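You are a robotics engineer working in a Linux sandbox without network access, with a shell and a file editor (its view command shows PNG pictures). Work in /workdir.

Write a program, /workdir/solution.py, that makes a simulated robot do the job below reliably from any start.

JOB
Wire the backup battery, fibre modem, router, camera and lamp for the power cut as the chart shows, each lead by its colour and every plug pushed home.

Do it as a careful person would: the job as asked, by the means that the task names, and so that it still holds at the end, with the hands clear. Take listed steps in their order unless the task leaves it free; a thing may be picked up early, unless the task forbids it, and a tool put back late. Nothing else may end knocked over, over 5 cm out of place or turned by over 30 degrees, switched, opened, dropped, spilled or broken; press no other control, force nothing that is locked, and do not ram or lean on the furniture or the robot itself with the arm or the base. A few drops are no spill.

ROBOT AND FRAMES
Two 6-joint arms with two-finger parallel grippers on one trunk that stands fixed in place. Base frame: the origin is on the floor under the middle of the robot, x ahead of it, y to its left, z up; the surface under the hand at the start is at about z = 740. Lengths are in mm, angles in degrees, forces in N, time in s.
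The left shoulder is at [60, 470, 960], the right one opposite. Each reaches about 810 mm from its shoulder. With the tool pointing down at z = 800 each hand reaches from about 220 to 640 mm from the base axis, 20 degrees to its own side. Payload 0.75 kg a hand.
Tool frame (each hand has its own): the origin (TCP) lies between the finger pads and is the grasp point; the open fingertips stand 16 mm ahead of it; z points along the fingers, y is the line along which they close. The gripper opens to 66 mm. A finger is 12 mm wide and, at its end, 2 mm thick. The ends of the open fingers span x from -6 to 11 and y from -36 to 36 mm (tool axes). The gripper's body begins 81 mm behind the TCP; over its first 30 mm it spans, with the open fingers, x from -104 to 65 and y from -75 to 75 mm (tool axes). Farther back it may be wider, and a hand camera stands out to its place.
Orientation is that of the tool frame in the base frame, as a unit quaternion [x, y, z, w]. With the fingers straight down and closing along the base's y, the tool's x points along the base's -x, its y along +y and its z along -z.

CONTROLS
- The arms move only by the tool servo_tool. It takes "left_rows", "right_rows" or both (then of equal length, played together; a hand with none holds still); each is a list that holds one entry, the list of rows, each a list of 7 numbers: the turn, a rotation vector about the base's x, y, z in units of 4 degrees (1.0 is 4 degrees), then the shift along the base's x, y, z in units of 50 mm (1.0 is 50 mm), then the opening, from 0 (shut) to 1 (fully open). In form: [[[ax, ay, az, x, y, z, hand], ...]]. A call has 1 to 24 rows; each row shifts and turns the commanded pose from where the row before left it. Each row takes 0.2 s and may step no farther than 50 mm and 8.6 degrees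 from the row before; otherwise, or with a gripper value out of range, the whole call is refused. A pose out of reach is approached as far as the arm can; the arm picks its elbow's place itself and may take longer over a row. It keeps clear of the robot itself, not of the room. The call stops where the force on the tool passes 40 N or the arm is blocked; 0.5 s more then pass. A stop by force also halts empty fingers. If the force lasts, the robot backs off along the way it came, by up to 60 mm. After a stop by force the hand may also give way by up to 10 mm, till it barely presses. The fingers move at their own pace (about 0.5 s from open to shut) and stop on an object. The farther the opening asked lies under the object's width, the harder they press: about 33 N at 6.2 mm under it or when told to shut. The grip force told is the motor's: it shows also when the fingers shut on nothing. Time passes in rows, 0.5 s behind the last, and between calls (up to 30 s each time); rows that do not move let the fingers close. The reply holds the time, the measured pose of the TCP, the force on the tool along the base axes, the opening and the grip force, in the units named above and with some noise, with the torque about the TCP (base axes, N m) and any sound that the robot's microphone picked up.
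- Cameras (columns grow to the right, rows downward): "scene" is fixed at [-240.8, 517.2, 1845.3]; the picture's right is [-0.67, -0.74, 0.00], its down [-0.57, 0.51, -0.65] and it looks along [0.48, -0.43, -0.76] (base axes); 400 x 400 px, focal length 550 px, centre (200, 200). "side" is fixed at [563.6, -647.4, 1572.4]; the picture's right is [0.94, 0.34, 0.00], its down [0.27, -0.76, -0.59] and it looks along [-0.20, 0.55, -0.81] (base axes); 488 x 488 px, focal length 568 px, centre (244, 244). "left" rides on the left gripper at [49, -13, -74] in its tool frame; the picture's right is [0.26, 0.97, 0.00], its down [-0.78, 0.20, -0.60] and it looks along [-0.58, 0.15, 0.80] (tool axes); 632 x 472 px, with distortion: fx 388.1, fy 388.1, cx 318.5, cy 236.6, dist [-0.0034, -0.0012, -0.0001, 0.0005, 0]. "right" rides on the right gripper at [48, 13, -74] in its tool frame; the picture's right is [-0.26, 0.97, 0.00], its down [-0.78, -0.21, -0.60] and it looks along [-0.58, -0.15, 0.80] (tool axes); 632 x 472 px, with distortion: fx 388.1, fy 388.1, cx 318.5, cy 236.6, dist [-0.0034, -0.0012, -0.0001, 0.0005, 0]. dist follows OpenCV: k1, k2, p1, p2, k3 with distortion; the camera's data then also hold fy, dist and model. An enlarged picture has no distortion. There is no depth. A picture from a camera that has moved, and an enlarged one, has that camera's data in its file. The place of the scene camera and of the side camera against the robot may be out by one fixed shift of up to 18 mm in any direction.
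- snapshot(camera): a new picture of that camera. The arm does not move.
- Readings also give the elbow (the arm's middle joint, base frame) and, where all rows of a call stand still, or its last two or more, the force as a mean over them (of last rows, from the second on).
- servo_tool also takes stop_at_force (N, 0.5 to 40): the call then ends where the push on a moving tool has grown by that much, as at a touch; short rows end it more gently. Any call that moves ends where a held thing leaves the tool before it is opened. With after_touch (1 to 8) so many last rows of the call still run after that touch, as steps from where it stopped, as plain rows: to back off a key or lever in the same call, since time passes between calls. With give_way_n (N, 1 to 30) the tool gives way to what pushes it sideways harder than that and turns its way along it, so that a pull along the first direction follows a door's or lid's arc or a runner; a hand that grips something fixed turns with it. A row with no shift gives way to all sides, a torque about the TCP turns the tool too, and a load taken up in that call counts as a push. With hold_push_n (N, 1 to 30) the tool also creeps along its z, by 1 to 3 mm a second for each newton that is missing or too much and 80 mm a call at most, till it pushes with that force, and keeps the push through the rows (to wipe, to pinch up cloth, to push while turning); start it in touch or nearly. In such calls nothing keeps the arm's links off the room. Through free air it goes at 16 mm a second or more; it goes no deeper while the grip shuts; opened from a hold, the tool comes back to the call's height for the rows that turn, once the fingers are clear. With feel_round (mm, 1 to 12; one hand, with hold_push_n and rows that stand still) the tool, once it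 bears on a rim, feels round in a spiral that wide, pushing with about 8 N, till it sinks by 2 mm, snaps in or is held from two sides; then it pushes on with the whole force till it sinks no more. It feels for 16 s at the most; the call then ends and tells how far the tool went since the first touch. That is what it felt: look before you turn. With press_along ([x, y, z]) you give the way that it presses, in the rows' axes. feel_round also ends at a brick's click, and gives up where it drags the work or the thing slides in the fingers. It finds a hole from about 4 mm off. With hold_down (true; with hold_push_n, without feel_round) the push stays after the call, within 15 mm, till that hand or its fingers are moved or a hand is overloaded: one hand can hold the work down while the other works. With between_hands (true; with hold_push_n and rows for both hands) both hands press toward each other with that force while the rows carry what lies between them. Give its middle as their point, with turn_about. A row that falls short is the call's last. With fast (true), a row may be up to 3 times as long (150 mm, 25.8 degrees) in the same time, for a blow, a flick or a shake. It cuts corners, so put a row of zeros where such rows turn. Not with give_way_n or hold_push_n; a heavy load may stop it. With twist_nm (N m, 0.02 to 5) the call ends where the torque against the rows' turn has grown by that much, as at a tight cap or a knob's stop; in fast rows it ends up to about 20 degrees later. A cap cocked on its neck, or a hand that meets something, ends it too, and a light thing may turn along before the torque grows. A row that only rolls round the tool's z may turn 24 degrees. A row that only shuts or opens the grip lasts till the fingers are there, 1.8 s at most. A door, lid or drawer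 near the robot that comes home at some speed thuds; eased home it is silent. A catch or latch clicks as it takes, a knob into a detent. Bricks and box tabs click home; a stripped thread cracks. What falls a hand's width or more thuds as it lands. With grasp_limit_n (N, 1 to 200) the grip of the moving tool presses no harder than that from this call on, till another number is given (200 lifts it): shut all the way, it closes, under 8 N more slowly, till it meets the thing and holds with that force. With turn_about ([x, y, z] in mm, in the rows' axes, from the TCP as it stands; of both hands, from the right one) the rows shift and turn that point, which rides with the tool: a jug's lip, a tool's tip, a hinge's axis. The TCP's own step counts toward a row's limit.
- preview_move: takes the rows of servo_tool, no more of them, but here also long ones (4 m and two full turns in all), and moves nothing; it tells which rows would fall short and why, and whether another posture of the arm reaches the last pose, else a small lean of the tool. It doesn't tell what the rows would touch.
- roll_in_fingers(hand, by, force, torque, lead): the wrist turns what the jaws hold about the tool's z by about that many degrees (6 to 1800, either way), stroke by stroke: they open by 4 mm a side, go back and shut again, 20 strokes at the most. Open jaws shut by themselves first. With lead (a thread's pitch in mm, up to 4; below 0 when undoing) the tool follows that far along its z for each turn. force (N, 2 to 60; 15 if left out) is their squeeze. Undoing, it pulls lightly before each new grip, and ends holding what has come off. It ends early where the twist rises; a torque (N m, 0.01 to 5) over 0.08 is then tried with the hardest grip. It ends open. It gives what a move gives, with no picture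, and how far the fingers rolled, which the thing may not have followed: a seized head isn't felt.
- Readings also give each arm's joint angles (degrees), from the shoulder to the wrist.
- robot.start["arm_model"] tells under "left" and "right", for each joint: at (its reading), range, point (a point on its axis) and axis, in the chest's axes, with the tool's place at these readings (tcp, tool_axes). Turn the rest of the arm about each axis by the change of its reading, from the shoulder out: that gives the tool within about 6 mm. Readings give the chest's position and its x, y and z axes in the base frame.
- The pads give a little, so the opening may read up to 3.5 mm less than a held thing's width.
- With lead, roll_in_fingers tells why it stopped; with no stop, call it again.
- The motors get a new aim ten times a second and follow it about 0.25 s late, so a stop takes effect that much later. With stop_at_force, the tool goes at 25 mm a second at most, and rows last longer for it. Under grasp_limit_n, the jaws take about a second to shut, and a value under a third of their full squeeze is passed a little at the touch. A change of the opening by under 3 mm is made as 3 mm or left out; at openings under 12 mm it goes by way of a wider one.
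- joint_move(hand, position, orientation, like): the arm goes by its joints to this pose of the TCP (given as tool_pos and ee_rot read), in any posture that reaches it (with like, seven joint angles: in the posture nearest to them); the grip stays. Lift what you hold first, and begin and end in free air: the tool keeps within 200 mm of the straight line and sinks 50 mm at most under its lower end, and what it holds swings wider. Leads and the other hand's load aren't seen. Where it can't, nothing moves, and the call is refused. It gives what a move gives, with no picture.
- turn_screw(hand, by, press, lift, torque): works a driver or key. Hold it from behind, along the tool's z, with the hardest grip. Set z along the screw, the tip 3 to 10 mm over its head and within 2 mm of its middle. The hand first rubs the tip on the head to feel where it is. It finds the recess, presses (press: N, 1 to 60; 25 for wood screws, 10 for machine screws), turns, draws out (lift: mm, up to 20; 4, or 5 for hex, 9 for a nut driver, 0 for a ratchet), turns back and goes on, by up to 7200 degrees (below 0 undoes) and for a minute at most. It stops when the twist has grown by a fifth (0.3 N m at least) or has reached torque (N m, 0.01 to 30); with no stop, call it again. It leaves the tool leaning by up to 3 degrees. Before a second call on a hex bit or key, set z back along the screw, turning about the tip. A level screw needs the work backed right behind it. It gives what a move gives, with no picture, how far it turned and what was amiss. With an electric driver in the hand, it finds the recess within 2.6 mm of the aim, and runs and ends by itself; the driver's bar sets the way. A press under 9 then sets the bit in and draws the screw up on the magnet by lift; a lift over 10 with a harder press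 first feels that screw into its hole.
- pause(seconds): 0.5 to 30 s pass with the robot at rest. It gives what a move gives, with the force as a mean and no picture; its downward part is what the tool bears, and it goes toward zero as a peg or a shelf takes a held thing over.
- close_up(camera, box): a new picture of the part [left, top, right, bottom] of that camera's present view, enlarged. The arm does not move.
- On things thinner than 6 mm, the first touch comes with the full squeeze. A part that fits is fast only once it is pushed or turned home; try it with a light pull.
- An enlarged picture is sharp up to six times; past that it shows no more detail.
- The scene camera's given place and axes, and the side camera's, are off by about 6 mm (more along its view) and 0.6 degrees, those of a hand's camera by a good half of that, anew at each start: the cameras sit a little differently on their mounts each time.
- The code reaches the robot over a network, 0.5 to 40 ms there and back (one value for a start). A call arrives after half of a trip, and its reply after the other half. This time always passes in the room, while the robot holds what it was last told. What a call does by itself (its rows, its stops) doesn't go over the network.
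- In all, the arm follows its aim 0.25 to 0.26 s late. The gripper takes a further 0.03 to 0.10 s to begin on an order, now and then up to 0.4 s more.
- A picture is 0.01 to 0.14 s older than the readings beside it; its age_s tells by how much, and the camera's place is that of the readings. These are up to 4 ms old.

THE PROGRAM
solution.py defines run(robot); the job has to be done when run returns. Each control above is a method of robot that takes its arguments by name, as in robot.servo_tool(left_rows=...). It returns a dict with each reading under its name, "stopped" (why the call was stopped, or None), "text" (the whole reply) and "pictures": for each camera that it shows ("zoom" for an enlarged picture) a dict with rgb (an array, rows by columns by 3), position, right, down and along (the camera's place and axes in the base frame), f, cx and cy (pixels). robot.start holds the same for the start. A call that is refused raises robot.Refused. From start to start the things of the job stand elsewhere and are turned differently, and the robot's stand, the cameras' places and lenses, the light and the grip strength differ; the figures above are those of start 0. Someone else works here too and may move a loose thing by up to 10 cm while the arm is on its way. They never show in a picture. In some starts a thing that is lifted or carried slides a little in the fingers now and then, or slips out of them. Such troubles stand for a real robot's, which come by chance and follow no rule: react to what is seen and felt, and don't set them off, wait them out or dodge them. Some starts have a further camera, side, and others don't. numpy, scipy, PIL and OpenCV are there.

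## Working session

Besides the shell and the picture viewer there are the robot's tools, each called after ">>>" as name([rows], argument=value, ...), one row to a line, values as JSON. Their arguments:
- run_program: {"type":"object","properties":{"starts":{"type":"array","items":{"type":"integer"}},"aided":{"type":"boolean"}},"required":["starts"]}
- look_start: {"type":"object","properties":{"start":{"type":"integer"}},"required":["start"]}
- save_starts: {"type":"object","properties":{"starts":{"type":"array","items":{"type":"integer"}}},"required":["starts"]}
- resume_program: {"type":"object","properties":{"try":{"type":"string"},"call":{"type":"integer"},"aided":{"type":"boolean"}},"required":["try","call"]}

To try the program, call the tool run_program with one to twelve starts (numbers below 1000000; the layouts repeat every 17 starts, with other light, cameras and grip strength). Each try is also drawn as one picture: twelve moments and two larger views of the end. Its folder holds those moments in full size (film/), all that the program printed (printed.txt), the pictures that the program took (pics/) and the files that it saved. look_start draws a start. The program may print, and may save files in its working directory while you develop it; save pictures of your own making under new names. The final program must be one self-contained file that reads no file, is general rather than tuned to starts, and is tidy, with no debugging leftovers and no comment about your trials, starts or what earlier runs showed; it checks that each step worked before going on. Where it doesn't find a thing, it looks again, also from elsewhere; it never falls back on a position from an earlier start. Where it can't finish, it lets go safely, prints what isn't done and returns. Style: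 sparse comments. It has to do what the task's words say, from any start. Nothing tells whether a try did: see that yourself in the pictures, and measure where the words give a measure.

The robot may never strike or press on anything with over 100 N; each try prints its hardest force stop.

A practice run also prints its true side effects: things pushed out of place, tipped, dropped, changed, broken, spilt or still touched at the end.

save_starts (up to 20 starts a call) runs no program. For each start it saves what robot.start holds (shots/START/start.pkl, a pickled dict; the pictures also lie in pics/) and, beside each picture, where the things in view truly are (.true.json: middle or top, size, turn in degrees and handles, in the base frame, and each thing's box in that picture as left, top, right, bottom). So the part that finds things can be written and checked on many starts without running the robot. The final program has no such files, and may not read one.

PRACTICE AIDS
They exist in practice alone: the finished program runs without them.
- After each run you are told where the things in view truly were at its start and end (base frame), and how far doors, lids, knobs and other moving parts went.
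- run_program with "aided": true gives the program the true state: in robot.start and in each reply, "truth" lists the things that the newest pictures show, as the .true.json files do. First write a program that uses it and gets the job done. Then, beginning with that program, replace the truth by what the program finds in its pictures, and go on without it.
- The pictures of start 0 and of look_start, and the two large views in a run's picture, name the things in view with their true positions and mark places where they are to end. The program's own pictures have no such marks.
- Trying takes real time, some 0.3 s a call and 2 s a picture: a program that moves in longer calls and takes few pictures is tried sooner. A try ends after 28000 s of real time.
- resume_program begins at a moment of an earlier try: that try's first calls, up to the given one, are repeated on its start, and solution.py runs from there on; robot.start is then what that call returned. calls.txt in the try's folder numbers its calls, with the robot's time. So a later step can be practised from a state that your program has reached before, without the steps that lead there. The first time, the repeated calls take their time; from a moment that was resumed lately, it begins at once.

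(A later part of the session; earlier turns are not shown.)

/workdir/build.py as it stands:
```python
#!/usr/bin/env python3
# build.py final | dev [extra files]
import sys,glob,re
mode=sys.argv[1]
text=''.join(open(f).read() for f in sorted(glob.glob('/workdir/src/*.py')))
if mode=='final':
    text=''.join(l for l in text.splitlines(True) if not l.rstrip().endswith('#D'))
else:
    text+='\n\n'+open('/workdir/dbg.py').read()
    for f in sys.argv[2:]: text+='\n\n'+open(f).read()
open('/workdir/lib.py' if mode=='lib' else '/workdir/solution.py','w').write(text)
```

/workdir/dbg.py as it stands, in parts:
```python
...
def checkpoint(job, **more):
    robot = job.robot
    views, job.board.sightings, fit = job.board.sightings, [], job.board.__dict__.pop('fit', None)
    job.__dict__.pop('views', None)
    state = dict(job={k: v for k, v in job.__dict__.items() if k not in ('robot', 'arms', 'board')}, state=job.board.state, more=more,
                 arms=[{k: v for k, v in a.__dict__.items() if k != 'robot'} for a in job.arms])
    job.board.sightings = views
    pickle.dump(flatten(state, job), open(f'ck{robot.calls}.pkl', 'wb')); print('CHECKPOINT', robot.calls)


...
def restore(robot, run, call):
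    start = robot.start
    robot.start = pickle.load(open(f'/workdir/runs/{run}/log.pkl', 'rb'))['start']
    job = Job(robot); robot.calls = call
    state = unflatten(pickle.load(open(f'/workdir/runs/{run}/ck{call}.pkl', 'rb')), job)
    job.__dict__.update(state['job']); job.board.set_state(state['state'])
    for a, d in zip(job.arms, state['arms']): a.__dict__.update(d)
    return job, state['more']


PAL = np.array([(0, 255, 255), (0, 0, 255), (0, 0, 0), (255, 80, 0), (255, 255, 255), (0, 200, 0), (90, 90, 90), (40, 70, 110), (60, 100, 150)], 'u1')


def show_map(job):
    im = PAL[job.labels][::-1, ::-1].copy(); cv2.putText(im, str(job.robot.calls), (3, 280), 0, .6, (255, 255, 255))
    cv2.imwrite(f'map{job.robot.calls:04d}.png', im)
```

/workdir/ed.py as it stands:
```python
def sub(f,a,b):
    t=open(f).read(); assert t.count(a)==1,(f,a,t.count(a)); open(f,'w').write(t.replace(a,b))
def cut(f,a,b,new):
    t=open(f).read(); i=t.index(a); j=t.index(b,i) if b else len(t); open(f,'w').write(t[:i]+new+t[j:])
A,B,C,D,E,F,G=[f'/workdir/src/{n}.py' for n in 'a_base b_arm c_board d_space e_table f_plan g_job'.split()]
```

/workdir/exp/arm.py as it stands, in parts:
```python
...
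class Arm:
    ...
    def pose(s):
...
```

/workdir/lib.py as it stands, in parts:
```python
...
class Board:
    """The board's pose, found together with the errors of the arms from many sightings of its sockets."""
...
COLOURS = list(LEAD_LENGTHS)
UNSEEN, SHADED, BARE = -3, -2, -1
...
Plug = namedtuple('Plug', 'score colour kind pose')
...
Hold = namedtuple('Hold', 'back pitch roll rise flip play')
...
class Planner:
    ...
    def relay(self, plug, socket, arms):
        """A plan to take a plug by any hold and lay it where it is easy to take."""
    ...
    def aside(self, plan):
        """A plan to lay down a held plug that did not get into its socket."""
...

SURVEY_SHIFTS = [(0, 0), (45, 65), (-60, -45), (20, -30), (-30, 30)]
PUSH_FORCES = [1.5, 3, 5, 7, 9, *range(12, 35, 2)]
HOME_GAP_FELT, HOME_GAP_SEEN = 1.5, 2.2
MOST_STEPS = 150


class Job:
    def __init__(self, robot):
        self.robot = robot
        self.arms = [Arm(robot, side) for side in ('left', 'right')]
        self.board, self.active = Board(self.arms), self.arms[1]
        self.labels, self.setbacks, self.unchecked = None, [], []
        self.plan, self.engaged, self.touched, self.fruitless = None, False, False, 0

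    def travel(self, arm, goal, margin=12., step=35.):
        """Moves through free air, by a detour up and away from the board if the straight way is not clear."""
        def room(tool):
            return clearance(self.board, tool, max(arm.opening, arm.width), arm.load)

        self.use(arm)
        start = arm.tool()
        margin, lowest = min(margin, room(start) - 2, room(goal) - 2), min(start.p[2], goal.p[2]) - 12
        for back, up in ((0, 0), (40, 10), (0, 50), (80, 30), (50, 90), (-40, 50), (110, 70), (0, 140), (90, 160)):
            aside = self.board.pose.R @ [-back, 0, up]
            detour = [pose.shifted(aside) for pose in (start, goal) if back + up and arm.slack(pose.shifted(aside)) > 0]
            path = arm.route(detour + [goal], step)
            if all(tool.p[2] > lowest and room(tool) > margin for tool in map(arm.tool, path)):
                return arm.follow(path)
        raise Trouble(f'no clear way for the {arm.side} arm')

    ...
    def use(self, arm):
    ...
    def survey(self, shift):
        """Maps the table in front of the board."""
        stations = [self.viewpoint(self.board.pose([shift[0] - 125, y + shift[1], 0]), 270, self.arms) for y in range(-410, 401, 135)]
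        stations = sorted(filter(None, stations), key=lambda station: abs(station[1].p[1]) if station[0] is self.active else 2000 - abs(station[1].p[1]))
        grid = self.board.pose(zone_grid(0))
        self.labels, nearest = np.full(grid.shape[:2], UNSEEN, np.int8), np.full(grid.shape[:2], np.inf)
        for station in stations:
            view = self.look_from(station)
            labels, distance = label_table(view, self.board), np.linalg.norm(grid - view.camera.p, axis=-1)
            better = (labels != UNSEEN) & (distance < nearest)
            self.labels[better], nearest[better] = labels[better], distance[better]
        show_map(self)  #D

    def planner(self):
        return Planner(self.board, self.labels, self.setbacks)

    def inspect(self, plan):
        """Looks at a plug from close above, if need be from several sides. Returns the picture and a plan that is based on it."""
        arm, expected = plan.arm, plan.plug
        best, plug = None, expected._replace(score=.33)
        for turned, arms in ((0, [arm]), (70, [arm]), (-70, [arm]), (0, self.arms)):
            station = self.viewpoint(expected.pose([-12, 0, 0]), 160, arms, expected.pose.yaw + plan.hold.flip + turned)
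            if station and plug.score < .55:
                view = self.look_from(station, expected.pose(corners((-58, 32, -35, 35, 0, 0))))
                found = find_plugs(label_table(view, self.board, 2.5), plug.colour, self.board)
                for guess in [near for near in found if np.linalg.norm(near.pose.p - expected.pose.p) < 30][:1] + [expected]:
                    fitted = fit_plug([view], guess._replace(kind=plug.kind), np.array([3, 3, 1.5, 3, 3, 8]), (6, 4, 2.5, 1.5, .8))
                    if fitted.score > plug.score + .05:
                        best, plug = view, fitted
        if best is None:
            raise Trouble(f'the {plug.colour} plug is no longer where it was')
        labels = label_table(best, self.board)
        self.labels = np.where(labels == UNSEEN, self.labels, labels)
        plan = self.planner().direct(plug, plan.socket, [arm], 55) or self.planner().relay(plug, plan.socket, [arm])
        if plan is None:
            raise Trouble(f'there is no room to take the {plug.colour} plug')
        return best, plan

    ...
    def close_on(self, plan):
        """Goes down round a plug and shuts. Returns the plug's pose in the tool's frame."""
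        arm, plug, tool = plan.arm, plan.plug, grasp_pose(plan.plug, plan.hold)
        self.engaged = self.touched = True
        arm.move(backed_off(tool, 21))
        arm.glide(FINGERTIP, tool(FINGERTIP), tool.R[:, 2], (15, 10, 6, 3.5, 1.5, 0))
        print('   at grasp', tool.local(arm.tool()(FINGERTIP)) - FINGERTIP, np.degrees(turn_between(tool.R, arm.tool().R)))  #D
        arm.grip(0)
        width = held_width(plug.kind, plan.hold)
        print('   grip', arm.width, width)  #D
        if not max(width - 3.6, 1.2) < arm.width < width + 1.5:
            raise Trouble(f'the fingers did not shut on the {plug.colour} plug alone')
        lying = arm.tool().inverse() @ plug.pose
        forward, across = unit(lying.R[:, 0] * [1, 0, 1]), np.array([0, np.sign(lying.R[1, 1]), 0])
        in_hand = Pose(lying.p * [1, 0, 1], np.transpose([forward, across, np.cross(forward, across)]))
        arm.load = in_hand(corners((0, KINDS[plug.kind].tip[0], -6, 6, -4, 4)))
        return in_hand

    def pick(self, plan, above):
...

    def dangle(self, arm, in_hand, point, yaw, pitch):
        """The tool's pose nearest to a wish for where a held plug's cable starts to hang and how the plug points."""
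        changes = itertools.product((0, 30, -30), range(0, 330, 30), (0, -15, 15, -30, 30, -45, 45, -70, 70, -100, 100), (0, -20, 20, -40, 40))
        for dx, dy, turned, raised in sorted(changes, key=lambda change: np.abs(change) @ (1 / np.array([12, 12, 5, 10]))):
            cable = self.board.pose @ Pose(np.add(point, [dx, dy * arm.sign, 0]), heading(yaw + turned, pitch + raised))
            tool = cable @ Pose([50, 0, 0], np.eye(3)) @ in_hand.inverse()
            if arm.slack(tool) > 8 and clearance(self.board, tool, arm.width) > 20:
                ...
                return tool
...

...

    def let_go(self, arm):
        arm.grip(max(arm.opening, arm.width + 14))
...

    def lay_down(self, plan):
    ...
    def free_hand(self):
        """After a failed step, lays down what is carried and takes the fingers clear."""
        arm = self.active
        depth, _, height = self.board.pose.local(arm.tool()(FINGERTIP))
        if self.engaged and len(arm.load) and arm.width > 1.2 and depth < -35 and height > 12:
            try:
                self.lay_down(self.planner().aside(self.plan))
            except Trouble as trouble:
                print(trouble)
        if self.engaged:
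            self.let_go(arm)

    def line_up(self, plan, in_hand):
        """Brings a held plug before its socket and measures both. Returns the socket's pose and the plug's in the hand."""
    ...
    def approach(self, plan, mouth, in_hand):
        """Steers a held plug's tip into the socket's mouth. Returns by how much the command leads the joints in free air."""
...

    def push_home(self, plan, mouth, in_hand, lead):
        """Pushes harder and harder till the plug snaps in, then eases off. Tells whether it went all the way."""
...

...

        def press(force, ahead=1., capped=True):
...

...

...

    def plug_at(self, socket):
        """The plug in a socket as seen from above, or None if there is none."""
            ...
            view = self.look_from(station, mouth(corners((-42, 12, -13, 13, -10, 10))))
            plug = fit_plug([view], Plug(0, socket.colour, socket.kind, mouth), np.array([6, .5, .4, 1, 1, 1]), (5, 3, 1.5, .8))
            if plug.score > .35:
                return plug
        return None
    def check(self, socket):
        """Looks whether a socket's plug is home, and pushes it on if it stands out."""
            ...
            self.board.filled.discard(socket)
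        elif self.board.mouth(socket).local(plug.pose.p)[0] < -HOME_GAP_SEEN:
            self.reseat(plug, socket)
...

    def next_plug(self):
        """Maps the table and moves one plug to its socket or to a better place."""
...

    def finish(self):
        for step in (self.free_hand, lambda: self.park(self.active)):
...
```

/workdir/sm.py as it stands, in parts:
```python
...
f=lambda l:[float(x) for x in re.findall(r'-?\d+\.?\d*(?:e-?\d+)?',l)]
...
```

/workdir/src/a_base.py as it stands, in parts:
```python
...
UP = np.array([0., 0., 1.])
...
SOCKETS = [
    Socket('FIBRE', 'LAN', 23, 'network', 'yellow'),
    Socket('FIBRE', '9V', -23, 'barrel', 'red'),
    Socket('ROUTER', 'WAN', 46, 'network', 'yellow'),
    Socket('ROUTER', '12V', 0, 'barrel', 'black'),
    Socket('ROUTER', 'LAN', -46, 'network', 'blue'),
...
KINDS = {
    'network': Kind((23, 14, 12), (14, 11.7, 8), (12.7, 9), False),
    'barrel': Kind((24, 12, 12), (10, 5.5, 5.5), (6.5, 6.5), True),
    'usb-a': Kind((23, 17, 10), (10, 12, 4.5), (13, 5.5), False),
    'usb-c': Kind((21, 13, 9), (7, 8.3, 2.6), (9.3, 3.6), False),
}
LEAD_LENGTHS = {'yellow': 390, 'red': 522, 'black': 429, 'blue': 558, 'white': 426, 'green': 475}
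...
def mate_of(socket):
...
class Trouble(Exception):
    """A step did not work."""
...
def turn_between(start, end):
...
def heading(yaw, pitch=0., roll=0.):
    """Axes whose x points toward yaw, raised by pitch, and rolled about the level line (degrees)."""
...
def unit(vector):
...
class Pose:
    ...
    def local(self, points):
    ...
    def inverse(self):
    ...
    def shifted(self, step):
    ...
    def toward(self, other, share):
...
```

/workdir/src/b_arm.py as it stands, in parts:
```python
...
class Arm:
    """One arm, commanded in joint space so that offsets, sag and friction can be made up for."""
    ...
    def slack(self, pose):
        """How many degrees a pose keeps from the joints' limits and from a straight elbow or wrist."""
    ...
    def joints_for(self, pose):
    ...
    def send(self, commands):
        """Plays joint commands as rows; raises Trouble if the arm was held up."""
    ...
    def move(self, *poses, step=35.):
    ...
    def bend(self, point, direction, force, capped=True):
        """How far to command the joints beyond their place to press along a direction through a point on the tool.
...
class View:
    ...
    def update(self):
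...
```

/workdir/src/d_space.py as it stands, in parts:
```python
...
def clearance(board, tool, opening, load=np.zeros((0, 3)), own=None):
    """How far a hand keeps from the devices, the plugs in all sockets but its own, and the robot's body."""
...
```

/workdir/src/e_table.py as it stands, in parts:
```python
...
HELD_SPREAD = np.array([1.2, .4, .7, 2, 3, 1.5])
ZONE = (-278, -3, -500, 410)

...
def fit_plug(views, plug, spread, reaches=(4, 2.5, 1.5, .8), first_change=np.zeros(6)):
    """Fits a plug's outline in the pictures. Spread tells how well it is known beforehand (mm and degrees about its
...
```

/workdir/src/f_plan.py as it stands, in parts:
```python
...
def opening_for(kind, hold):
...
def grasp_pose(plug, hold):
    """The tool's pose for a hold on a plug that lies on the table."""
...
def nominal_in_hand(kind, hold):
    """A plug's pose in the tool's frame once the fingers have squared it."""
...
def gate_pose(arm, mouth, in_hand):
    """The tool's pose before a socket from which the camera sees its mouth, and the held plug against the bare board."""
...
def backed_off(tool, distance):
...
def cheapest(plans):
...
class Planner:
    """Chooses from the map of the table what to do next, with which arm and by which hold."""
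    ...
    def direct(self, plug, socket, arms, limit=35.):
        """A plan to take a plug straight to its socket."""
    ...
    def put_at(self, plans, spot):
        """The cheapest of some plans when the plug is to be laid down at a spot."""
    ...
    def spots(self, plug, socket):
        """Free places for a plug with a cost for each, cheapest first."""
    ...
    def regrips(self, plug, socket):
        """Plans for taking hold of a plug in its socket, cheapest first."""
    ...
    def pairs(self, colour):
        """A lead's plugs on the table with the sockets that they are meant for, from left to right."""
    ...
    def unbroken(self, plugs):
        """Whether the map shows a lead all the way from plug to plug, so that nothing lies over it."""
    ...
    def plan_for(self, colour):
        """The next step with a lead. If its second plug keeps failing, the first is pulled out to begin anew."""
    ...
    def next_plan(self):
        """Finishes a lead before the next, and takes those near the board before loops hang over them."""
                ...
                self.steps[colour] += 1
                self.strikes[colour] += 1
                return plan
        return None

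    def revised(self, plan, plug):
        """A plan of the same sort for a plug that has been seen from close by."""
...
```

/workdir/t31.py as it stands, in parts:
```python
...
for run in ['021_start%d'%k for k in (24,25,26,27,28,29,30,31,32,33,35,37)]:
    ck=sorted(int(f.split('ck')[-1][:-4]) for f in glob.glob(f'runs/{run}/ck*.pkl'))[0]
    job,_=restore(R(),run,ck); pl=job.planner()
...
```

```bash
cd /workdir && python3 - <<'E'
from ed import *
sub(F,"""                self.strikes[colour] += 1
""","""                self.strikes[colour] += 1
                self.on_top = colour if colour == self.on_top else None
""")
cut(G,"SURVEY_SHIFTS","    def travel(",'''SURVEY_SHIFTS = [(0, 0), (45, 65), (-60, -45), (20, -30), (-30, 30)]
AIM_SHIFTS = [(0, .15), (0, .8), (0, -.5), (.6, .3), (-.6, .3), (0, 1.3)]
PUSH_FORCES = [1.5, 3, 5, 7, 9, *range(12, 35, 2)]
# how far ahead of its far plug and how high a lead is held while it is laid down, as shares of its length, and the pitch
LAYING_ARC = [(.06, .97, 70), (.35, .86, 55), (.62, .66, 40), (.82, .4, 22)]
HOME_GAP = 2.2
MOST_STEPS = 70


class Job:
    def __init__(self, robot):
        self.robot = robot
        self.arms = [Arm(robot, side) for side in ('left', 'right')]
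        self.board, self.active = Board(self.arms), self.arms[1]
        self.planner, self.plan, self.unchecked = Planner(self.board), None, []
        self.engaged, self.touched, self.fruitless = False, False, 0

''')
sub(G,"        self.labels, nearest = np.full","        whole, nearest = np.full")
sub(G,"            self.labels[better], nearest[better] = labels[better], distance[better]\n","            whole[better], nearest[better] = labels[better], distance[better]\n        self.planner.labels = whole\n")
cut(G,"    def planner(self):","    def inspect(","")
sub(G,"""        self.labels = np.where(labels == UNSEEN, self.labels, labels)
        plan = self.planner().direct(plug, plan.socket, [arm], 55) or self.planner().relay(plug, plan.socket, [arm])
""","""        self.planner.labels = np.where(labels == UNSEEN, self.planner.labels, labels)
        plan = self.planner.revised(plan, plug)
""")
sub(G,"""        if not max(width - 3.6, 1.2) < arm.width < width + 1.5:
            raise Trouble(f'the fingers did not shut on the {plug.colour} plug alone')
""","""        flat = width > 6 and not KINDS[plug.kind].round
        if not max(width - (2.2 if flat else 3.6), 1.2) < arm.width < width + 1.5:
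            raise Trouble(f'the fingers did not shut on the sides of the {plug.colour} plug')
""")
cut(G,"    def dangle(","    def let_go(",'''    def dangle(self, arm, in_hand, point, yaw, pitch, step):
        """Moves as near as can be to a wish for where a held plug's cable starts to hang and how the plug points."""
        changes = itertools.product((0, 30, -30), range(0, 330, 20), (0, -15, 15, -30, 30, -50, 50, -80, 80), (0, -15, 15, -30, 30, 45))
        for dx, dy, turned, raised in sorted(changes, key=lambda change: np.abs(change) @ (1 / np.array([8, 12, 3, 10]))):
            cable = self.board.pose @ Pose(np.add(point, [dx, dy * arm.sign, 0]), heading(yaw + turned, pitch + raised))
            tool = cable @ Pose([50, 0, 0], np.eye(3)) @ in_hand.inverse()
            if arm.slack(tool) > 7 and clearance(self.board, tool, arm.width) > 20:
                print('   dangle', np.round(point), round(yaw), pitch, (dx, dy, turned, raised))  #D
                return self.travel(arm, tool, step=step)
        raise Trouble(f'the {arm.side} arm cannot lift the lead clear')

    def lay_out(self, plan, in_hand):
        """Draws a lead up and out from under all others, and lays it on top of them without a twist."""
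        arm, length = plan.arm, LEAD_LENGTHS[plan.plug.colour] - 45
        start, foot, spot = (self.board.pose.inverse() @ pose for pose in (plan.plug.pose, plan.foot, plan.spot))
        below, inward = np.array([np.clip(start.p[0] - 30, -190, -140), start.p[1], 0]), -90 * arm.sign
        for height, share, pitch in ((170, .15, 20), (length - 90, .4, 45), (length + 50, .6, 60)):
            yaw = np.clip(start.yaw, -90, 90) * (1 - share) + inward * share
            self.dangle(arm, in_hand, below + UP * height, yaw, pitch, 20)
        self.dangle(arm, in_hand, foot.p + UP * (length + 45), inward, 70, 15)
        self.robot.pause(seconds=4)
        way = spot.p - foot.p
        for ahead, height, pitch in LAYING_ARC:
            point = foot.p + unit(way) * min(ahead * length, np.linalg.norm(way) + 20) + UP * height * length
            self.dangle(arm, in_hand, point, inward, pitch, 14)

    def carry(self, plan, in_hand):
        """Carries a plug toward its socket, over the other leads as far as its cable allows."""
        arm, mate = plan.arm, mate_of(plan.socket)
        start, gate = arm.tool(), gate_pose(arm, self.board.mouth(plan.socket), in_hand)
        for share in (.1, .5, .9):
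            tool = start.toward(gate, share)
            tail = tool(in_hand([-35, 0, 0])) - self.board.mouth(mate)([-35, 0, 0])
            room = np.sqrt(max((LEAD_LENGTHS[plan.plug.colour] - 105) ** 2 - tail[:2] @ tail[:2], 0))
            tool = tool.shifted(UP * max((min(room, 130) if mate in self.board.filled else 60) - tail[2], 0))
            if arm.slack(tool) > 3 and clearance(self.board, tool, arm.width, arm.load) > 15:
                self.travel(arm, tool, step=25)

''')
sub(G,"""        if self.engaged and len(arm.load) and arm.width > 1.2 and depth < -35 and height > 12:
            try:
                self.lay_down(self.planner().aside(self.plan))
            except Trouble as trouble:
                print(trouble)
""","""        if self.engaged and len(arm.load) and arm.width > 1.2 and depth < -35 and height > 12:
            plans = (self.planner.put_at([self.plan], spot) for _, spot in self.planner.spots(self.plan.plug, self.plan.socket))
            for plan in itertools.islice(filter(None, plans), 1):
                try:
                    self.lay_down(plan)
                except Trouble as trouble:
                    print(trouble)
""")
cut(G,"    def push_home(","    def plug_at(",'''    def press(self, plan, mouth, in_hand, lead, force, capped=True):
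        """Presses a held plug along its socket's axis, or pulls if the force is negative. Returns how deep its tip is."""
        arm, axis = plan.arm, mouth.R[:, 0]
        tip = in_hand([KINDS[plan.socket.kind].tip[0], 0, 0])
        ahead = mouth.local(arm.tool()(in_hand.p))[0] + np.sign(force)
        command = arm.joints_for((mouth @ in_hand.inverse()).shifted(axis * ahead)) + lead + arm.bend(tip, axis, force, capped)
        arm.send([(arm.command + command) / 2, command, command] if capped else [command, arm.command])
        print('   push', force, mouth.local(arm.tool()(tip)), np.degrees(turn_between(mouth.R, (arm.tool() @ in_hand).R)), arm.force, arm.width)  #D
        return mouth.local(arm.tool()(tip))[0]

    def push_home(self, plan, mouth, in_hand, lead):
        """Pushes harder and harder till the plug is heard to snap in, then eases off. Tells whether it did."""
        arm, length = plan.arm, KINDS[plan.socket.kind].tip[0]
        arm.heard_snap = False
        try:
            for force in PUSH_FORCES:
                depth = self.press(plan, mouth, in_hand, lead, force)
                on_rim = force >= 12 and depth < .17 * length
                if arm.heard_snap or on_rim or depth > length + 3 or np.linalg.norm(arm.force) > 35:
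                    break
            for more in (12, 22):
                if not arm.heard_snap and .4 * length < depth < length + 3:
                    depth = self.press(plan, mouth, in_hand, lead, force + more, capped=False)
        except Trouble as trouble:
            print(trouble)
        self.press(plan, mouth, in_hand, lead, 0)
        return arm.heard_snap

    def pull_out(self, plan, mouth, in_hand):
        """Pulls harder and harder till the held plug is clear of its socket."""
        for force in range(4, 46, 3):
            if self.press(plan, mouth, in_hand, plan.arm.sag, -force) < -2:
                return plan.arm.move((mouth @ in_hand.inverse()).shifted(mouth.R[:, 0] * -55), step=15)
        raise Trouble(f'the {plan.plug.colour} plug does not come out')

    def plug_in(self, plan, in_hand):
        """Lines a plug up and pushes it home; after each miss it is measured anew and aimed a little differently."""
        for shift in AIM_SHIFTS:
            mouth, in_hand = self.line_up(plan, in_hand)
            mouth = mouth.shifted(mouth.R @ [0, *shift])
            checkpoint(self, plan=plan, mouth=mouth, in_hand=in_hand)  #D
            self.unchecked += [plan.socket] * (plan.socket not in self.unchecked)
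            if self.push_home(plan, mouth, in_hand, self.approach(plan, mouth, in_hand)):
                self.board.filled.add(plan.socket)
                return self.let_go(plan.arm)
            self.pull_out(plan, mouth, in_hand)
        raise Trouble(f'the {plan.plug.colour} plug does not go in')

    def grip_in_socket(self, plan):
        self.use(plan.arm)
        self.board.filled.discard(plan.socket)
        self.unchecked.append(plan.socket)
        plan.arm.opening = opening_for(plan.plug.kind, plan.hold)
        self.travel(plan.arm, backed_off(grasp_pose(plan.plug, plan.hold), 35))
        return self.close_on(plan)

    def reseat(self, plug, socket):
        """Takes hold of a plug that is only part way in and pushes it on, or else plugs it in anew."""
        self.plan = plan = cheapest(self.planner.regrips(plug, socket))
        if plan is None:
            raise Trouble(f'there is no room to take the {plug.colour} plug')
        mouth, in_hand = self.board.mouth(socket), self.grip_in_socket(plan)
        if self.push_home(plan, mouth, in_hand, plan.arm.sag):
            self.board.filled.add(socket)
            return self.let_go(plan.arm)
        self.pull_out(plan, mouth, in_hand)
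        self.plug_in(plan, in_hand)

''')
sub(G,"""            plug = fit_plug([view], Plug(0, socket.colour, socket.kind, mouth), np.array([6, .5, .4, 1, 1, 1]), (5, 3, 1.5, .8))
            if plug.score > .35:
""","""            guesses = [Plug(0, socket.colour, socket.kind, mouth.shifted(mouth.R[:, 0] * -out)) for out in (0, 6)]
            plug = max((fit_plug([view], guess, SEATED_SPREAD, (5, 3, 1.5, .8)) for guess in guesses), key=lambda fit: fit.score)
            if plug.score > .35:
""")
sub(E,"ZONE = (","SEATED_SPREAD = np.array([6, .5, .4, 1, 1, 1])\nZONE = (")
sub(G,"-HOME_GAP_SEEN","-HOME_GAP")
cut(G,"    def next_plug(","    def finish(",'''    def take(self):
        """Takes hold of the planned plug, on the table or in its socket. Returns its pose in the tool's frame."""
        if self.plan.socket in self.board.filled:
            print('PLAN', self.robot.calls, self.plan.socket, round(self.plan.cost), self.plan.arm.side, tuple(self.plan.hold), 'UNPLUG', self.board.pose.local(self.plan.spot.p), self.board.pose.local(self.plan.foot.p))  #D
            in_hand = self.grip_in_socket(self.plan)
            self.pull_out(self.plan, self.board.mouth(self.plan.socket), in_hand)
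            return in_hand
        above, self.plan = self.inspect(self.plan)
        print('PLAN', self.robot.calls, self.plan.socket, round(self.plan.cost), self.plan.arm.side, tuple(self.plan.hold), self.plan.spot and self.board.pose.local(self.plan.spot.p), *([self.board.pose.local(self.plan.foot.p), 'LAY'] if self.plan.foot else []))  #D
        return self.pick(self.plan, above)

    def next_step(self):
        """Maps the table, then takes one plug to its socket, or it or its whole lead to a better place."""
        self.survey(SURVEY_SHIFTS[self.fruitless % len(SURVEY_SHIFTS)])
        checkpoint(self)  #D
        self.fruitless += 1
        self.plan = self.planner.next_plan()
        if self.plan is None:
            raise Trouble('no loose plug can be taken')
        in_hand, self.fruitless = self.take(), 0
        plan, colour = self.plan, self.plan.plug.colour
        if plan.foot:
            self.lay_out(plan, in_hand)
            self.lay_down(plan)
            self.planner.on_top, self.planner.strikes[colour] = colour, 0
        elif plan.spot:
            self.lay_down(plan)
        else:
            self.carry(plan, in_hand)
            self.plug_in(plan, in_hand)
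            self.planner.strikes[colour] = 0

    def wire(self):
        """Works till every plug has been seen at home with nothing touched since, or till no more headway is made."""
        for _ in range(5 * MOST_STEPS):
            complete = len(self.board.filled) == len(SOCKETS)
            weary = self.fruitless > 15 or self.planner.steps.total() >= MOST_STEPS
            if self.touched and (complete or weary or self.fruitless > 3 or any(arm.heard_pop for arm in self.arms)):
                self.unchecked, self.touched = SOCKETS[::self.active.sign], False
                for arm in self.arms:
                    arm.heard_pop = False
            if not self.unchecked and (complete or weary):
                return
            try:
                self.free_hand()
                self.plan = None
                if self.unchecked:
                    self.check(self.unchecked.pop(0))
                else:
                    self.next_step()
            except (Trouble, self.robot.Refused) as trouble:
                print('TROUBLE', self.robot.calls, end=' ')  #D
                print(trouble)
                self.planner.setbacks += [self.plan] if self.plan else []

''')
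sub('dbg.py',"PAL[job.labels]","PAL[job.planner.labels]")
sub('dbg.py',"not in ('robot', 'arms', 'board')}, state=job.board.state, more=more,","not in ('robot', 'arms', 'board', 'planner')}, state=job.board.state, more=more, filled=job.board.filled,\n                 planner=dict(labels=job.planner.labels, setbacks=job.planner.setbacks, steps=dict(job.planner.steps), strikes=dict(job.planner.strikes), on_top=job.planner.on_top),")
sub('dbg.py',"    for a, d in zip(job.arms, state['arms']): a.__dict__.update(d)\n","""    for a, d in zip(job.arms, state['arms']): a.__dict__.update(d)
    job.board.filled = state.get('filled', job.board.filled)
    if 'planner' in state:
        job.planner.__dict__.update(state['planner']); job.planner.steps, job.planner.strikes = Counter(job.planner.steps), Counter(job.planner.strikes)
    else:
        job.planner.labels = job.__dict__.pop('labels')[12:, :910]
""")
E
grep -n "filled" dbg.py | head; cat > t32.py <<'E'
from off import *
import glob,io,contextlib
class R:
    start=None; calls=0
    def pause(s,**k): pass
for run in sys.argv[1:]:
    ck=sorted(int(f.split('ck')[-1][:-4]) for f in glob.glob(f'runs/{run}/ck*.pkl'))[0]
    job,_=restore(R(),run,ck); pl=job.planner; B=job.board.pose; print(run,job.board.state[:2].round())
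    for colour in COLOURS:
        buf=io.StringIO(); t=time.time()
        with contextlib.redirect_stdout(buf): plan=pl.plan_for(colour)
        t=time.time()-t; pairs=pl.pairs(colour)
        s=f'  {colour[:3]} n{len(pairs)} free{int(len(pairs)==2 and pl.unbroken([p for p,_ in pairs]))} t{t:.0f} '
        if not plan: print(s,None); continue
        s+=f'c{plan.cost:.0f} {plan.arm.side[0]} {plan.socket.device[:3]} '+','.join(map(str,plan.hold))
        if plan.spot: s+=f' spot {B.local(plan.spot.p)[:2].round()} {plan.spot.yaw:.0f}'
        if plan.foot:
            s+=f' foot {B.local(plan.foot.p)[:2].round()}'
            arm=plan.arm; ih=nominal_in_hand(plan.plug.kind,plan.hold); arm.width=12; worst=[0]
            arm.q=arm.joints_for(grasp_pose(plan.plug,plan.hold).shifted(UP*60))
            def follow(path,arm=arm):
                T=[arm.tool(q) for q in path]; a,b=T[0].p,T[-1].p; d=unit(b-a)
                worst[0]=max(worst[0],max(np.linalg.norm(np.cross(t.p-a,d)) for t in T)); arm.q=path[-1]
            arm.follow=follow; job.active=arm; buf=io.StringIO()
            try:
                with contextlib.redirect_stdout(buf): job.lay_out(plan,ih)
                ch=np.abs([eval(l[l.index('('):]) for l in buf.getvalue().splitlines()])
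                s+=f' up{ch[:3].max(0)} down{ch[3:].max(0)} off{worst[0]:.0f}'
            except Trouble as e: s+=f' FAIL {e}'
        print(s)
E
./build.py lib && python3 t32.py 021_start24 021_start27 021_start28 021_start29 021_start33 021_start37
```

```text
63:    state = dict(job={k: v for k, v in job.__dict__.items() if k not in ('robot', 'arms', 'board', 'planner')}, state=job.board.state, more=more, filled=job.board.filled,
97:    job.board.filled = state.get('filled', job.board.filled)
021_start24 [488. -46.]
  yel n2 free1 t1 c39 l FIB 30,10,0,0.3,0,6 spot [-100.  -30.] -90 foot [-160.  360.] up[0 0 0 0] down[0 0 0 0] off6
  red n2 free0 t1 c26 r BAC 12,10,0,0.7,0,6 spot [-170.  142.] 90 foot [-110. -380.] up[0 0 0 0] down[0 0 0 0] off3
  bla n2 free1 t0 c2 r BAC 12,25,0,0.7,0,6
  blu n2 free1 t0 c4 r CAM 12,25,0,0.7,0,6
  whi n2 free0 t1 c23 r BAC 12,30,0,0.7,0,6 spot [-110.  146.] 90 foot [-170. -280.] up[0 0 0 0] down[0 0 0 0] off0
  gre n2 free0 t1 c6 r BAC 12,10,0,0.7,0,6 spot [-180.   55.] 90 foot [-160. -420.] up[0 0 0 0] down[ 0  0 15 15] off0
021_start27 [ 539. -146.]
  yel n2 free1 t1 c71 l FIB 30,10,0,0.3,0,6 spot [-194.   41.] -55 foot [-210.  360.] up[0 0 0 0] down[0 0 0 0] off4
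  red n2 free1 t0 c7 l FIB 12,25,0,0.7,0,6
  bla n2 free1 t0 c15 r BAC 12,25,0,0.7,0,3
  blu n2 free1 t0 c7 r CAM 12,25,0,0.7,0,6
  whi n2 free1 t2 c32 r BAC 18,10,-15,0.7,0,6 spot [-210.  246.] 90 foot [-170. -180.] up[0 0 0 0] down[0 0 0 0] off0
  gre n2 free1 t9 c14 r BAC 18,10,0,0.7,0,6 spot [-145.  100.] 90
021_start28 [ 442. -144.]
  yel n2 free1 t5 c50 l FIB 30,10,0,0.3,0,6 spot [-156.   39.] -56 foot [-130.  360.] up[0 0 0 0] down[0 0 0 0] off7
  red n2 free0 t3 c24 r BAC 12,30,0,0.7,0,6 spot [-170.  202.] 90 foot [-110. -320.] up[0 0 0 0] down[ 0  0 15  0] off11
  bla n2 free1 t2  None
  blu n2 free1 t0 c14 r CAM 12,25,0,0.7,0,6
  whi n2 free0 t11 c29 r BAC 12,10,-15,4.3,0,6 spot [-85. 160.] 90
  gre n2 free0 t13 c9 r BAC 12,10,0,0.7,0,6 spot [-100.   80.] 90
021_start29 [535.   6.]
  yel n2 free0 t1 c12 l FIB 12,10,0,0.7,0,6 spot [-180.  -30.] -90 foot [-200.  360.] up[0 0 0 0] down[0 0 0 0] off3
  red n2 free0 t1 c21 l FIB 12,30,0,0.7,0,6 spot [-195. -111.] -65 foot [-160.  360.] up[0 0 0 0] down[0 0 0 0] off7
  bla n2 free1 t0 c16 l ROU 12,25,0,0.7,0,3
  blu n2 free1 t0 c3 r CAM 12,25,0,0.7,0,6
  whi n2 free0 t2 c46 r CAM 12,30,15,0.7,0,6 spot [-160.   66.] 90 foot [-160. -360.] up[0 0 0 0] down[0 0 0 0] off50
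  gre n2 free0 t1 c34 r BAC 30,30,-15,0.3,0,3 spot [-160.   55.] 90 foot [-160. -420.] up[0 0 0 0] down[0 0 0 0] off0
021_start33 [535. -93.]
  yel n2 free0 t1 c32 l FIB 30,30,-15,0.3,0,6 spot [-121.  -12.] -81 foot [-170.  360.] up[0 0 0 0] down[0 0 0 0] off102
  red n2 free0 t1 c31 r BAC 12,30,0,0.7,0,3 spot [-118.  198.] 88 foot [-140. -320.] up[ 0  0  0 15] down[0 0 0 0] off3
  bla n2 free1 t1 c17 r BAC 12,30,0,0.7,0,6 spot [-125.  198.] 85 foot [-130. -220.] up[0 0 0 0] down[0 0 0 0] off50
  blu n2 free1 t0 c3 r CAM 12,25,0,0.7,0,6
  whi n2 free0 t1 c19 r BAC 30,10,-15,0.3,0,3 spot [-120.   66.] 90 foot [-140. -360.] up[0 0 0 0] down[ 0  0  0 15] off0
  gre n2 free1 t9 c7 r BAC 12,10,0,0.7,0,6 spot [-145.   40.] 90
021_start37 [545. -88.]
  yel n2 free0 t1 c23 l FIB 30,30,-15,0.3,0,6 spot [-183.  -17.] -83 foot [-170.  360.] up[0 0 0 0] down[0 0 0 0] off97
  red n2 free1 t0 c6 l FIB 12,25,0,0.7,0,6
  bla n2 free1 t1 c17 r BAC 18,10,0,0.7,0,6 spot [-180.  169.] 90 foot [-180. -260.] up[0 0 0 0] down[0 0 0 0] off3
  blu n2 free1 t0 c8 r CAM 12,25,0,0.7,0,6
  whi n2 free1 t2 c15 r BAC 12,30,-15,0.7,0,6 spot [-180.   66.] 90 foot [-200. -360.] up[0 0 0 0] down[ 0  0 15 15] off0
  gre n2 free1 t1 c15 r BAC 12,30,-15,0.7,0,6 spot [-180.   55.] 90 foot [-160. -420.] up[0 0 0 0] down[ 0  0 15 30] off0
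```

```bash
cd /workdir && cat > t33.py <<'E'
from off import *
import glob
class R:
    start=None; calls=0
for run in ['021_start28','019_start11','021_start30','021_start31','021_start27']:
    ck=sorted(int(f.split('ck')[-1][:-4]) for f in glob.glob(f'runs/{run}/ck*.pkl'))[0]
    job,_=restore(R(),run,ck); pl=job.planner; arm=job.arms[1]; print(run,job.board.state[:2].round())
    for socket in SOCKETS[-2:]:
      for back in (12,16):
        s=''
        for pitch in (0,5,10,15,20,25,30,35,40):
            mouth,ih=job.board.mouth(socket),nominal_in_hand(socket.kind,Hold(back,pitch,0,.7,0,6)); home=mouth@ih.inverse()
            ways=[home,home.shifted(mouth.R[:,0]*-52),gate_pose(arm,mouth,ih)]
            s+=f' | {pitch}: '+','.join('%.0f'%arm.slack(w) for w in ways)+' c%.0f'%min(clearance(job.board,w,19) for w in ways)
        print(' ',socket.device[:3],back,s)
E
python3 t33.py; grep -h "PLAN.*LAMP" runs/021_start28/dbg.txt runs/019_start11/dbg.txt | cut -c1-170 | head; grep -n -A14 "PLAN.*LAMP" runs/021_start31/dbg.txt | cut -c1-200 | head -5;  python3 sm.py 021_start31 | cut -c1-170
python3 - <<'E'
import cv2,numpy as np,glob
ims=[]
for r,(y,x) in ((24,(60,330)),(28,(90,330)),(29,(30,190)),(33,(10,270))):
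    im=cv2.imread(sorted(glob.glob(f'/workdir/runs/021_start{r}/map*.png'))[0]); ims.append(cv2.resize(im[y:y+100,x:x+200],None,fx=3,fy=3,interpolation=cv2.INTER_NEAREST))
cv2.imwrite('/workdir/v/a.png',np.vstack([np.hstack(ims[:2]),np.hstack(ims[2:])]))
E
```

```text
021_start28 [ 442. -144.]
  CAM 12  | 0: 34,22,19 c-7 | 5: 29,18,15 c-4 | 10: 24,14,11 c-2 | 15: 17,10,7 c0 | 20: 10,6,4 c3 | 25: 5,3,0 c5 | 30: 4,-1,-3 c6 | 35: 6,-4,-6 c6 | 40: 4,-6,-8 c6
  CAM 16  | 0: 33,21,18 c-3 | 5: 28,17,14 c-0 | 10: 24,13,10 c2 | 15: 17,9,6 c4 | 20: 10,5,3 c7 | 25: 5,2,-1 c9 | 30: 5,-1,-4 c10 | 35: 6,-4,-7 c10 | 40: 3,-7,-9 c10
  LAM 12  | 0: 31,19,15 c-16 | 5: 27,15,11 c-18 | 10: 22,11,7 c-13 | 15: 15,7,3 c-9 | 20: 7,2,-1 c-4 | 25: -1,-3,-5 c1 | 30: -20,-24,-20 c6 | 35: -26,-27,-25 c6 | 40: -27,-27,-26 c6
  LAM 16  | 0: 30,18,14 c-18 | 5: 26,14,10 c-17 | 10: 21,10,6 c-13 | 15: 15,6,2 c-9 | 20: 7,2,-2 c-4 | 25: -1,-3,-6 c1 | 30: -21,-25,-21 c7 | 35: -26,-27,-25 c10 | 40: -27,-27,-26 c10
019_start11 [ 442. -144.]
  CAM 12  | 0: 33,22,18 c-7 | 5: 29,17,14 c-4 | 10: 24,14,11 c-2 | 15: 17,10,7 c0 | 20: 10,6,3 c3 | 25: 5,3,-0 c5 | 30: 4,-1,-3 c6 | 35: 6,-4,-6 c6 | 40: 3,-6,-9 c6
  CAM 16  | 0: 32,21,17 c-3 | 5: 28,17,14 c-0 | 10: 24,13,10 c2 | 15: 17,9,6 c4 | 20: 10,5,3 c7 | 25: 4,2,-1 c9 | 30: 5,-2,-4 c10 | 35: 5,-4,-7 c10 | 40: 3,-7,-9 c10
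  LAM 12  | 0: 31,19,15 c-16 | 5: 27,15,11 c-18 | 10: 22,11,7 c-13 | 15: 15,7,3 c-9 | 20: 7,2,-1 c-4 | 25: -1,-3,-5 c1 | 30: -18,-23,-22 c6 | 35: -25,-26,-26 c6 | 40: -27,-27,-26 c6
  LAM 16  | 0: 30,18,14 c-18 | 5: 26,14,10 c-17 | 10: 21,10,6 c-13 | 15: 15,6,2 c-9 | 20: 7,2,-2 c-4 | 25: -1,-3,-6 c1 | 30: -19,-23,-23 c7 | 35: -25,-26,-26 c10 | 40: -27,-27,-26 c10
021_start30 [ 491. -142.]
  CAM 12  | 0: 38,33,29 c-7 | 5: 36,28,25 c-4 | 10: 29,24,21 c-2 | 15: 22,17,17 c0 | 20: 14,10,13 c3 | 25: 7,4,8 c5 | 30: 3,3,6 c6 | 35: 4,5,2 c6 | 40: 11,3,-0 c6
  CAM 16  | 0: 38,32,28 c-3 | 5: 36,27,24 c-0 | 10: 29,23,20 c2 | 15: 21,16,16 c4 | 20: 14,9,12 c7 | 25: 7,4,8 c9 | 30: 3,3,5 c10 | 35: 4,5,2 c10 | 40: 11,2,-1 c10
  LAM 12  | 0: 39,30,25 c-16 | 5: 35,26,21 c-18 | 10: 28,21,17 c-13 | 15: 20,15,13 c-9 | 20: 12,7,9 c-4 | 25: 4,-1,1 c1 | 30: -4,-18,-4 c6 | 35: -24,-26,-23 c6 | 40: -28,-28,-25 c6
  LAM 16  | 0: 39,29,24 c-18 | 5: 35,25,20 c-17 | 10: 27,21,16 c-13 | 15: 20,14,12 c-9 | 20: 12,6,8 c-4 | 25: 4,-2,1 c1 | 30: -4,-19,-8 c7 | 35: -24,-27,-23 c10 | 40: -28,-28,-25 c10
021_start31 [487. -43.]
  CAM 12  | 0: 34,39,38 c-7 | 5: 36,33,34 c-4 | 10: 32,27,30 c-2 | 15: 26,21,24 c0 | 20: 20,16,20 c3 | 25: 14,12,16 c5 | 30: 11,11,14 c6 | 35: 11,13,13 c6 | 40: 14,12,11 c6
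  CAM 16  | 0: 34,39,37 c-3 | 5: 37,33,33 c-0 | 10: 32,27,29 c2 | 15: 25,21,24 c4 | 20: 19,16,20 c7 | 25: 14,12,16 c9 | 30: 11,11,14 c10 | 35: 11,14,13 c10 | 40: 14,12,11 c10
  LAM 12  | 0: 38,32,28 c-16 | 5: 34,27,24 c-18 | 10: 27,22,20 c-13 | 15: 20,15,16 c-9 | 20: 13,8,12 c-4 | 25: 6,3,7 c1 | 30: 2,3,5 c6 | 35: 4,5,2 c6 | 40: 10,2,-1 c6
  LAM 16  | 0: 39,31,27 c-18 | 5: 34,26,23 c-17 | 10: 27,22,19 c-13 | 15: 20,15,15 c-9 | 20: 12,8,11 c-4 | 25: 6,3,6 c1 | 30: 2,3,4 c7 | 35: 4,4,1 c10 | 40: 10,1,-2 c10
021_start27 [ 539. -146.]
  CAM 12  | 0: 30,38,40 c-7 | 5: 33,35,36 c-4 | 10: 34,28,29 c-2 | 15: 26,20,22 c0 | 20: 19,13,16 c3 | 25: 11,6,9 c5 | 30: 5,2,4 c6 | 35: 1,4,6 c6 | 40: 5,9,9 c6
  CAM 16  | 0: 31,39,39 c-3 | 5: 34,34,35 c-0 | 10: 33,27,29 c2 | 15: 26,20,22 c4 | 20: 18,13,15 c7 | 25: 11,6,8 c9 | 30: 4,2,4 c10 | 35: 2,4,7 c10 | 40: 6,8,8 c10
  LAM 12  | 0: 32,39,37 c-16 | 5: 35,34,32 c-18 | 10: 32,26,27 c-13 | 15: 25,19,20 c-9 | 20: 17,11,12 c-4 | 25: 9,3,4 c1 | 30: 0,-5,-5 c6 | 35: -5,-22,-24 c6 | 40: -23,-24,-28 c6
  LAM 16  | 0: 32,40,36 c-18 | 5: 35,33,31 c-17 | 10: 32,26,27 c-13 | 15: 24,18,19 c-9 | 20: 16,10,12 c-4 | 25: 8,2,3 c1 | 30: -0,-6,-6 c7 | 35: -8,-22,-25 c10 | 40: -24,-25,-28 c10
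172:PLAN 327 Socket(device='LAMP', label='5V', y=0, kind='usb-c', colour='green') 8 right (12, 20, 0, 0.7, 0, 6) None
173-   fit 329 v2 green usb-c 0.79 [ 0.23  0.06 -0.67  0.19  1.78  1.26]
174-   at grasp [ 0.39  0.07 -0.87] [ 0.99 -0.53  0.26]
175-   grip 11.8 13
176-   plug at [-154.42 -234.13    4.2 ] in hand [-8.43 -0.   18.41]
== 021_start31 yywwgggrrrbbBB t2773 calls 979 gaps -1.3..1.3
   270 BAC whi c6 r 16,25,0;6 i83 p66 g15.8 h100 s0.3* F14 x-0.7 RESYNC
   327 LAM gre c8 r 12,20,0;6 i84 p79 g11.8 h77 roll-5 !! 351 the right arm was held up: stopped in row 2 (right hand): 
    None:LAMP5V
   464 LAM gre c12 r 16,25,0;6 i93 p93 g11.9 h67 roll5 s0.2 F30 x-2.1 held-up F0 x-2.4 h59 roll-6 s0.6* F14 x0.1
   615 BAC red c15 r 16,35,10;6 i91 p84 g0.0 !! 625 the fingers did not shut on the red plug alone
```

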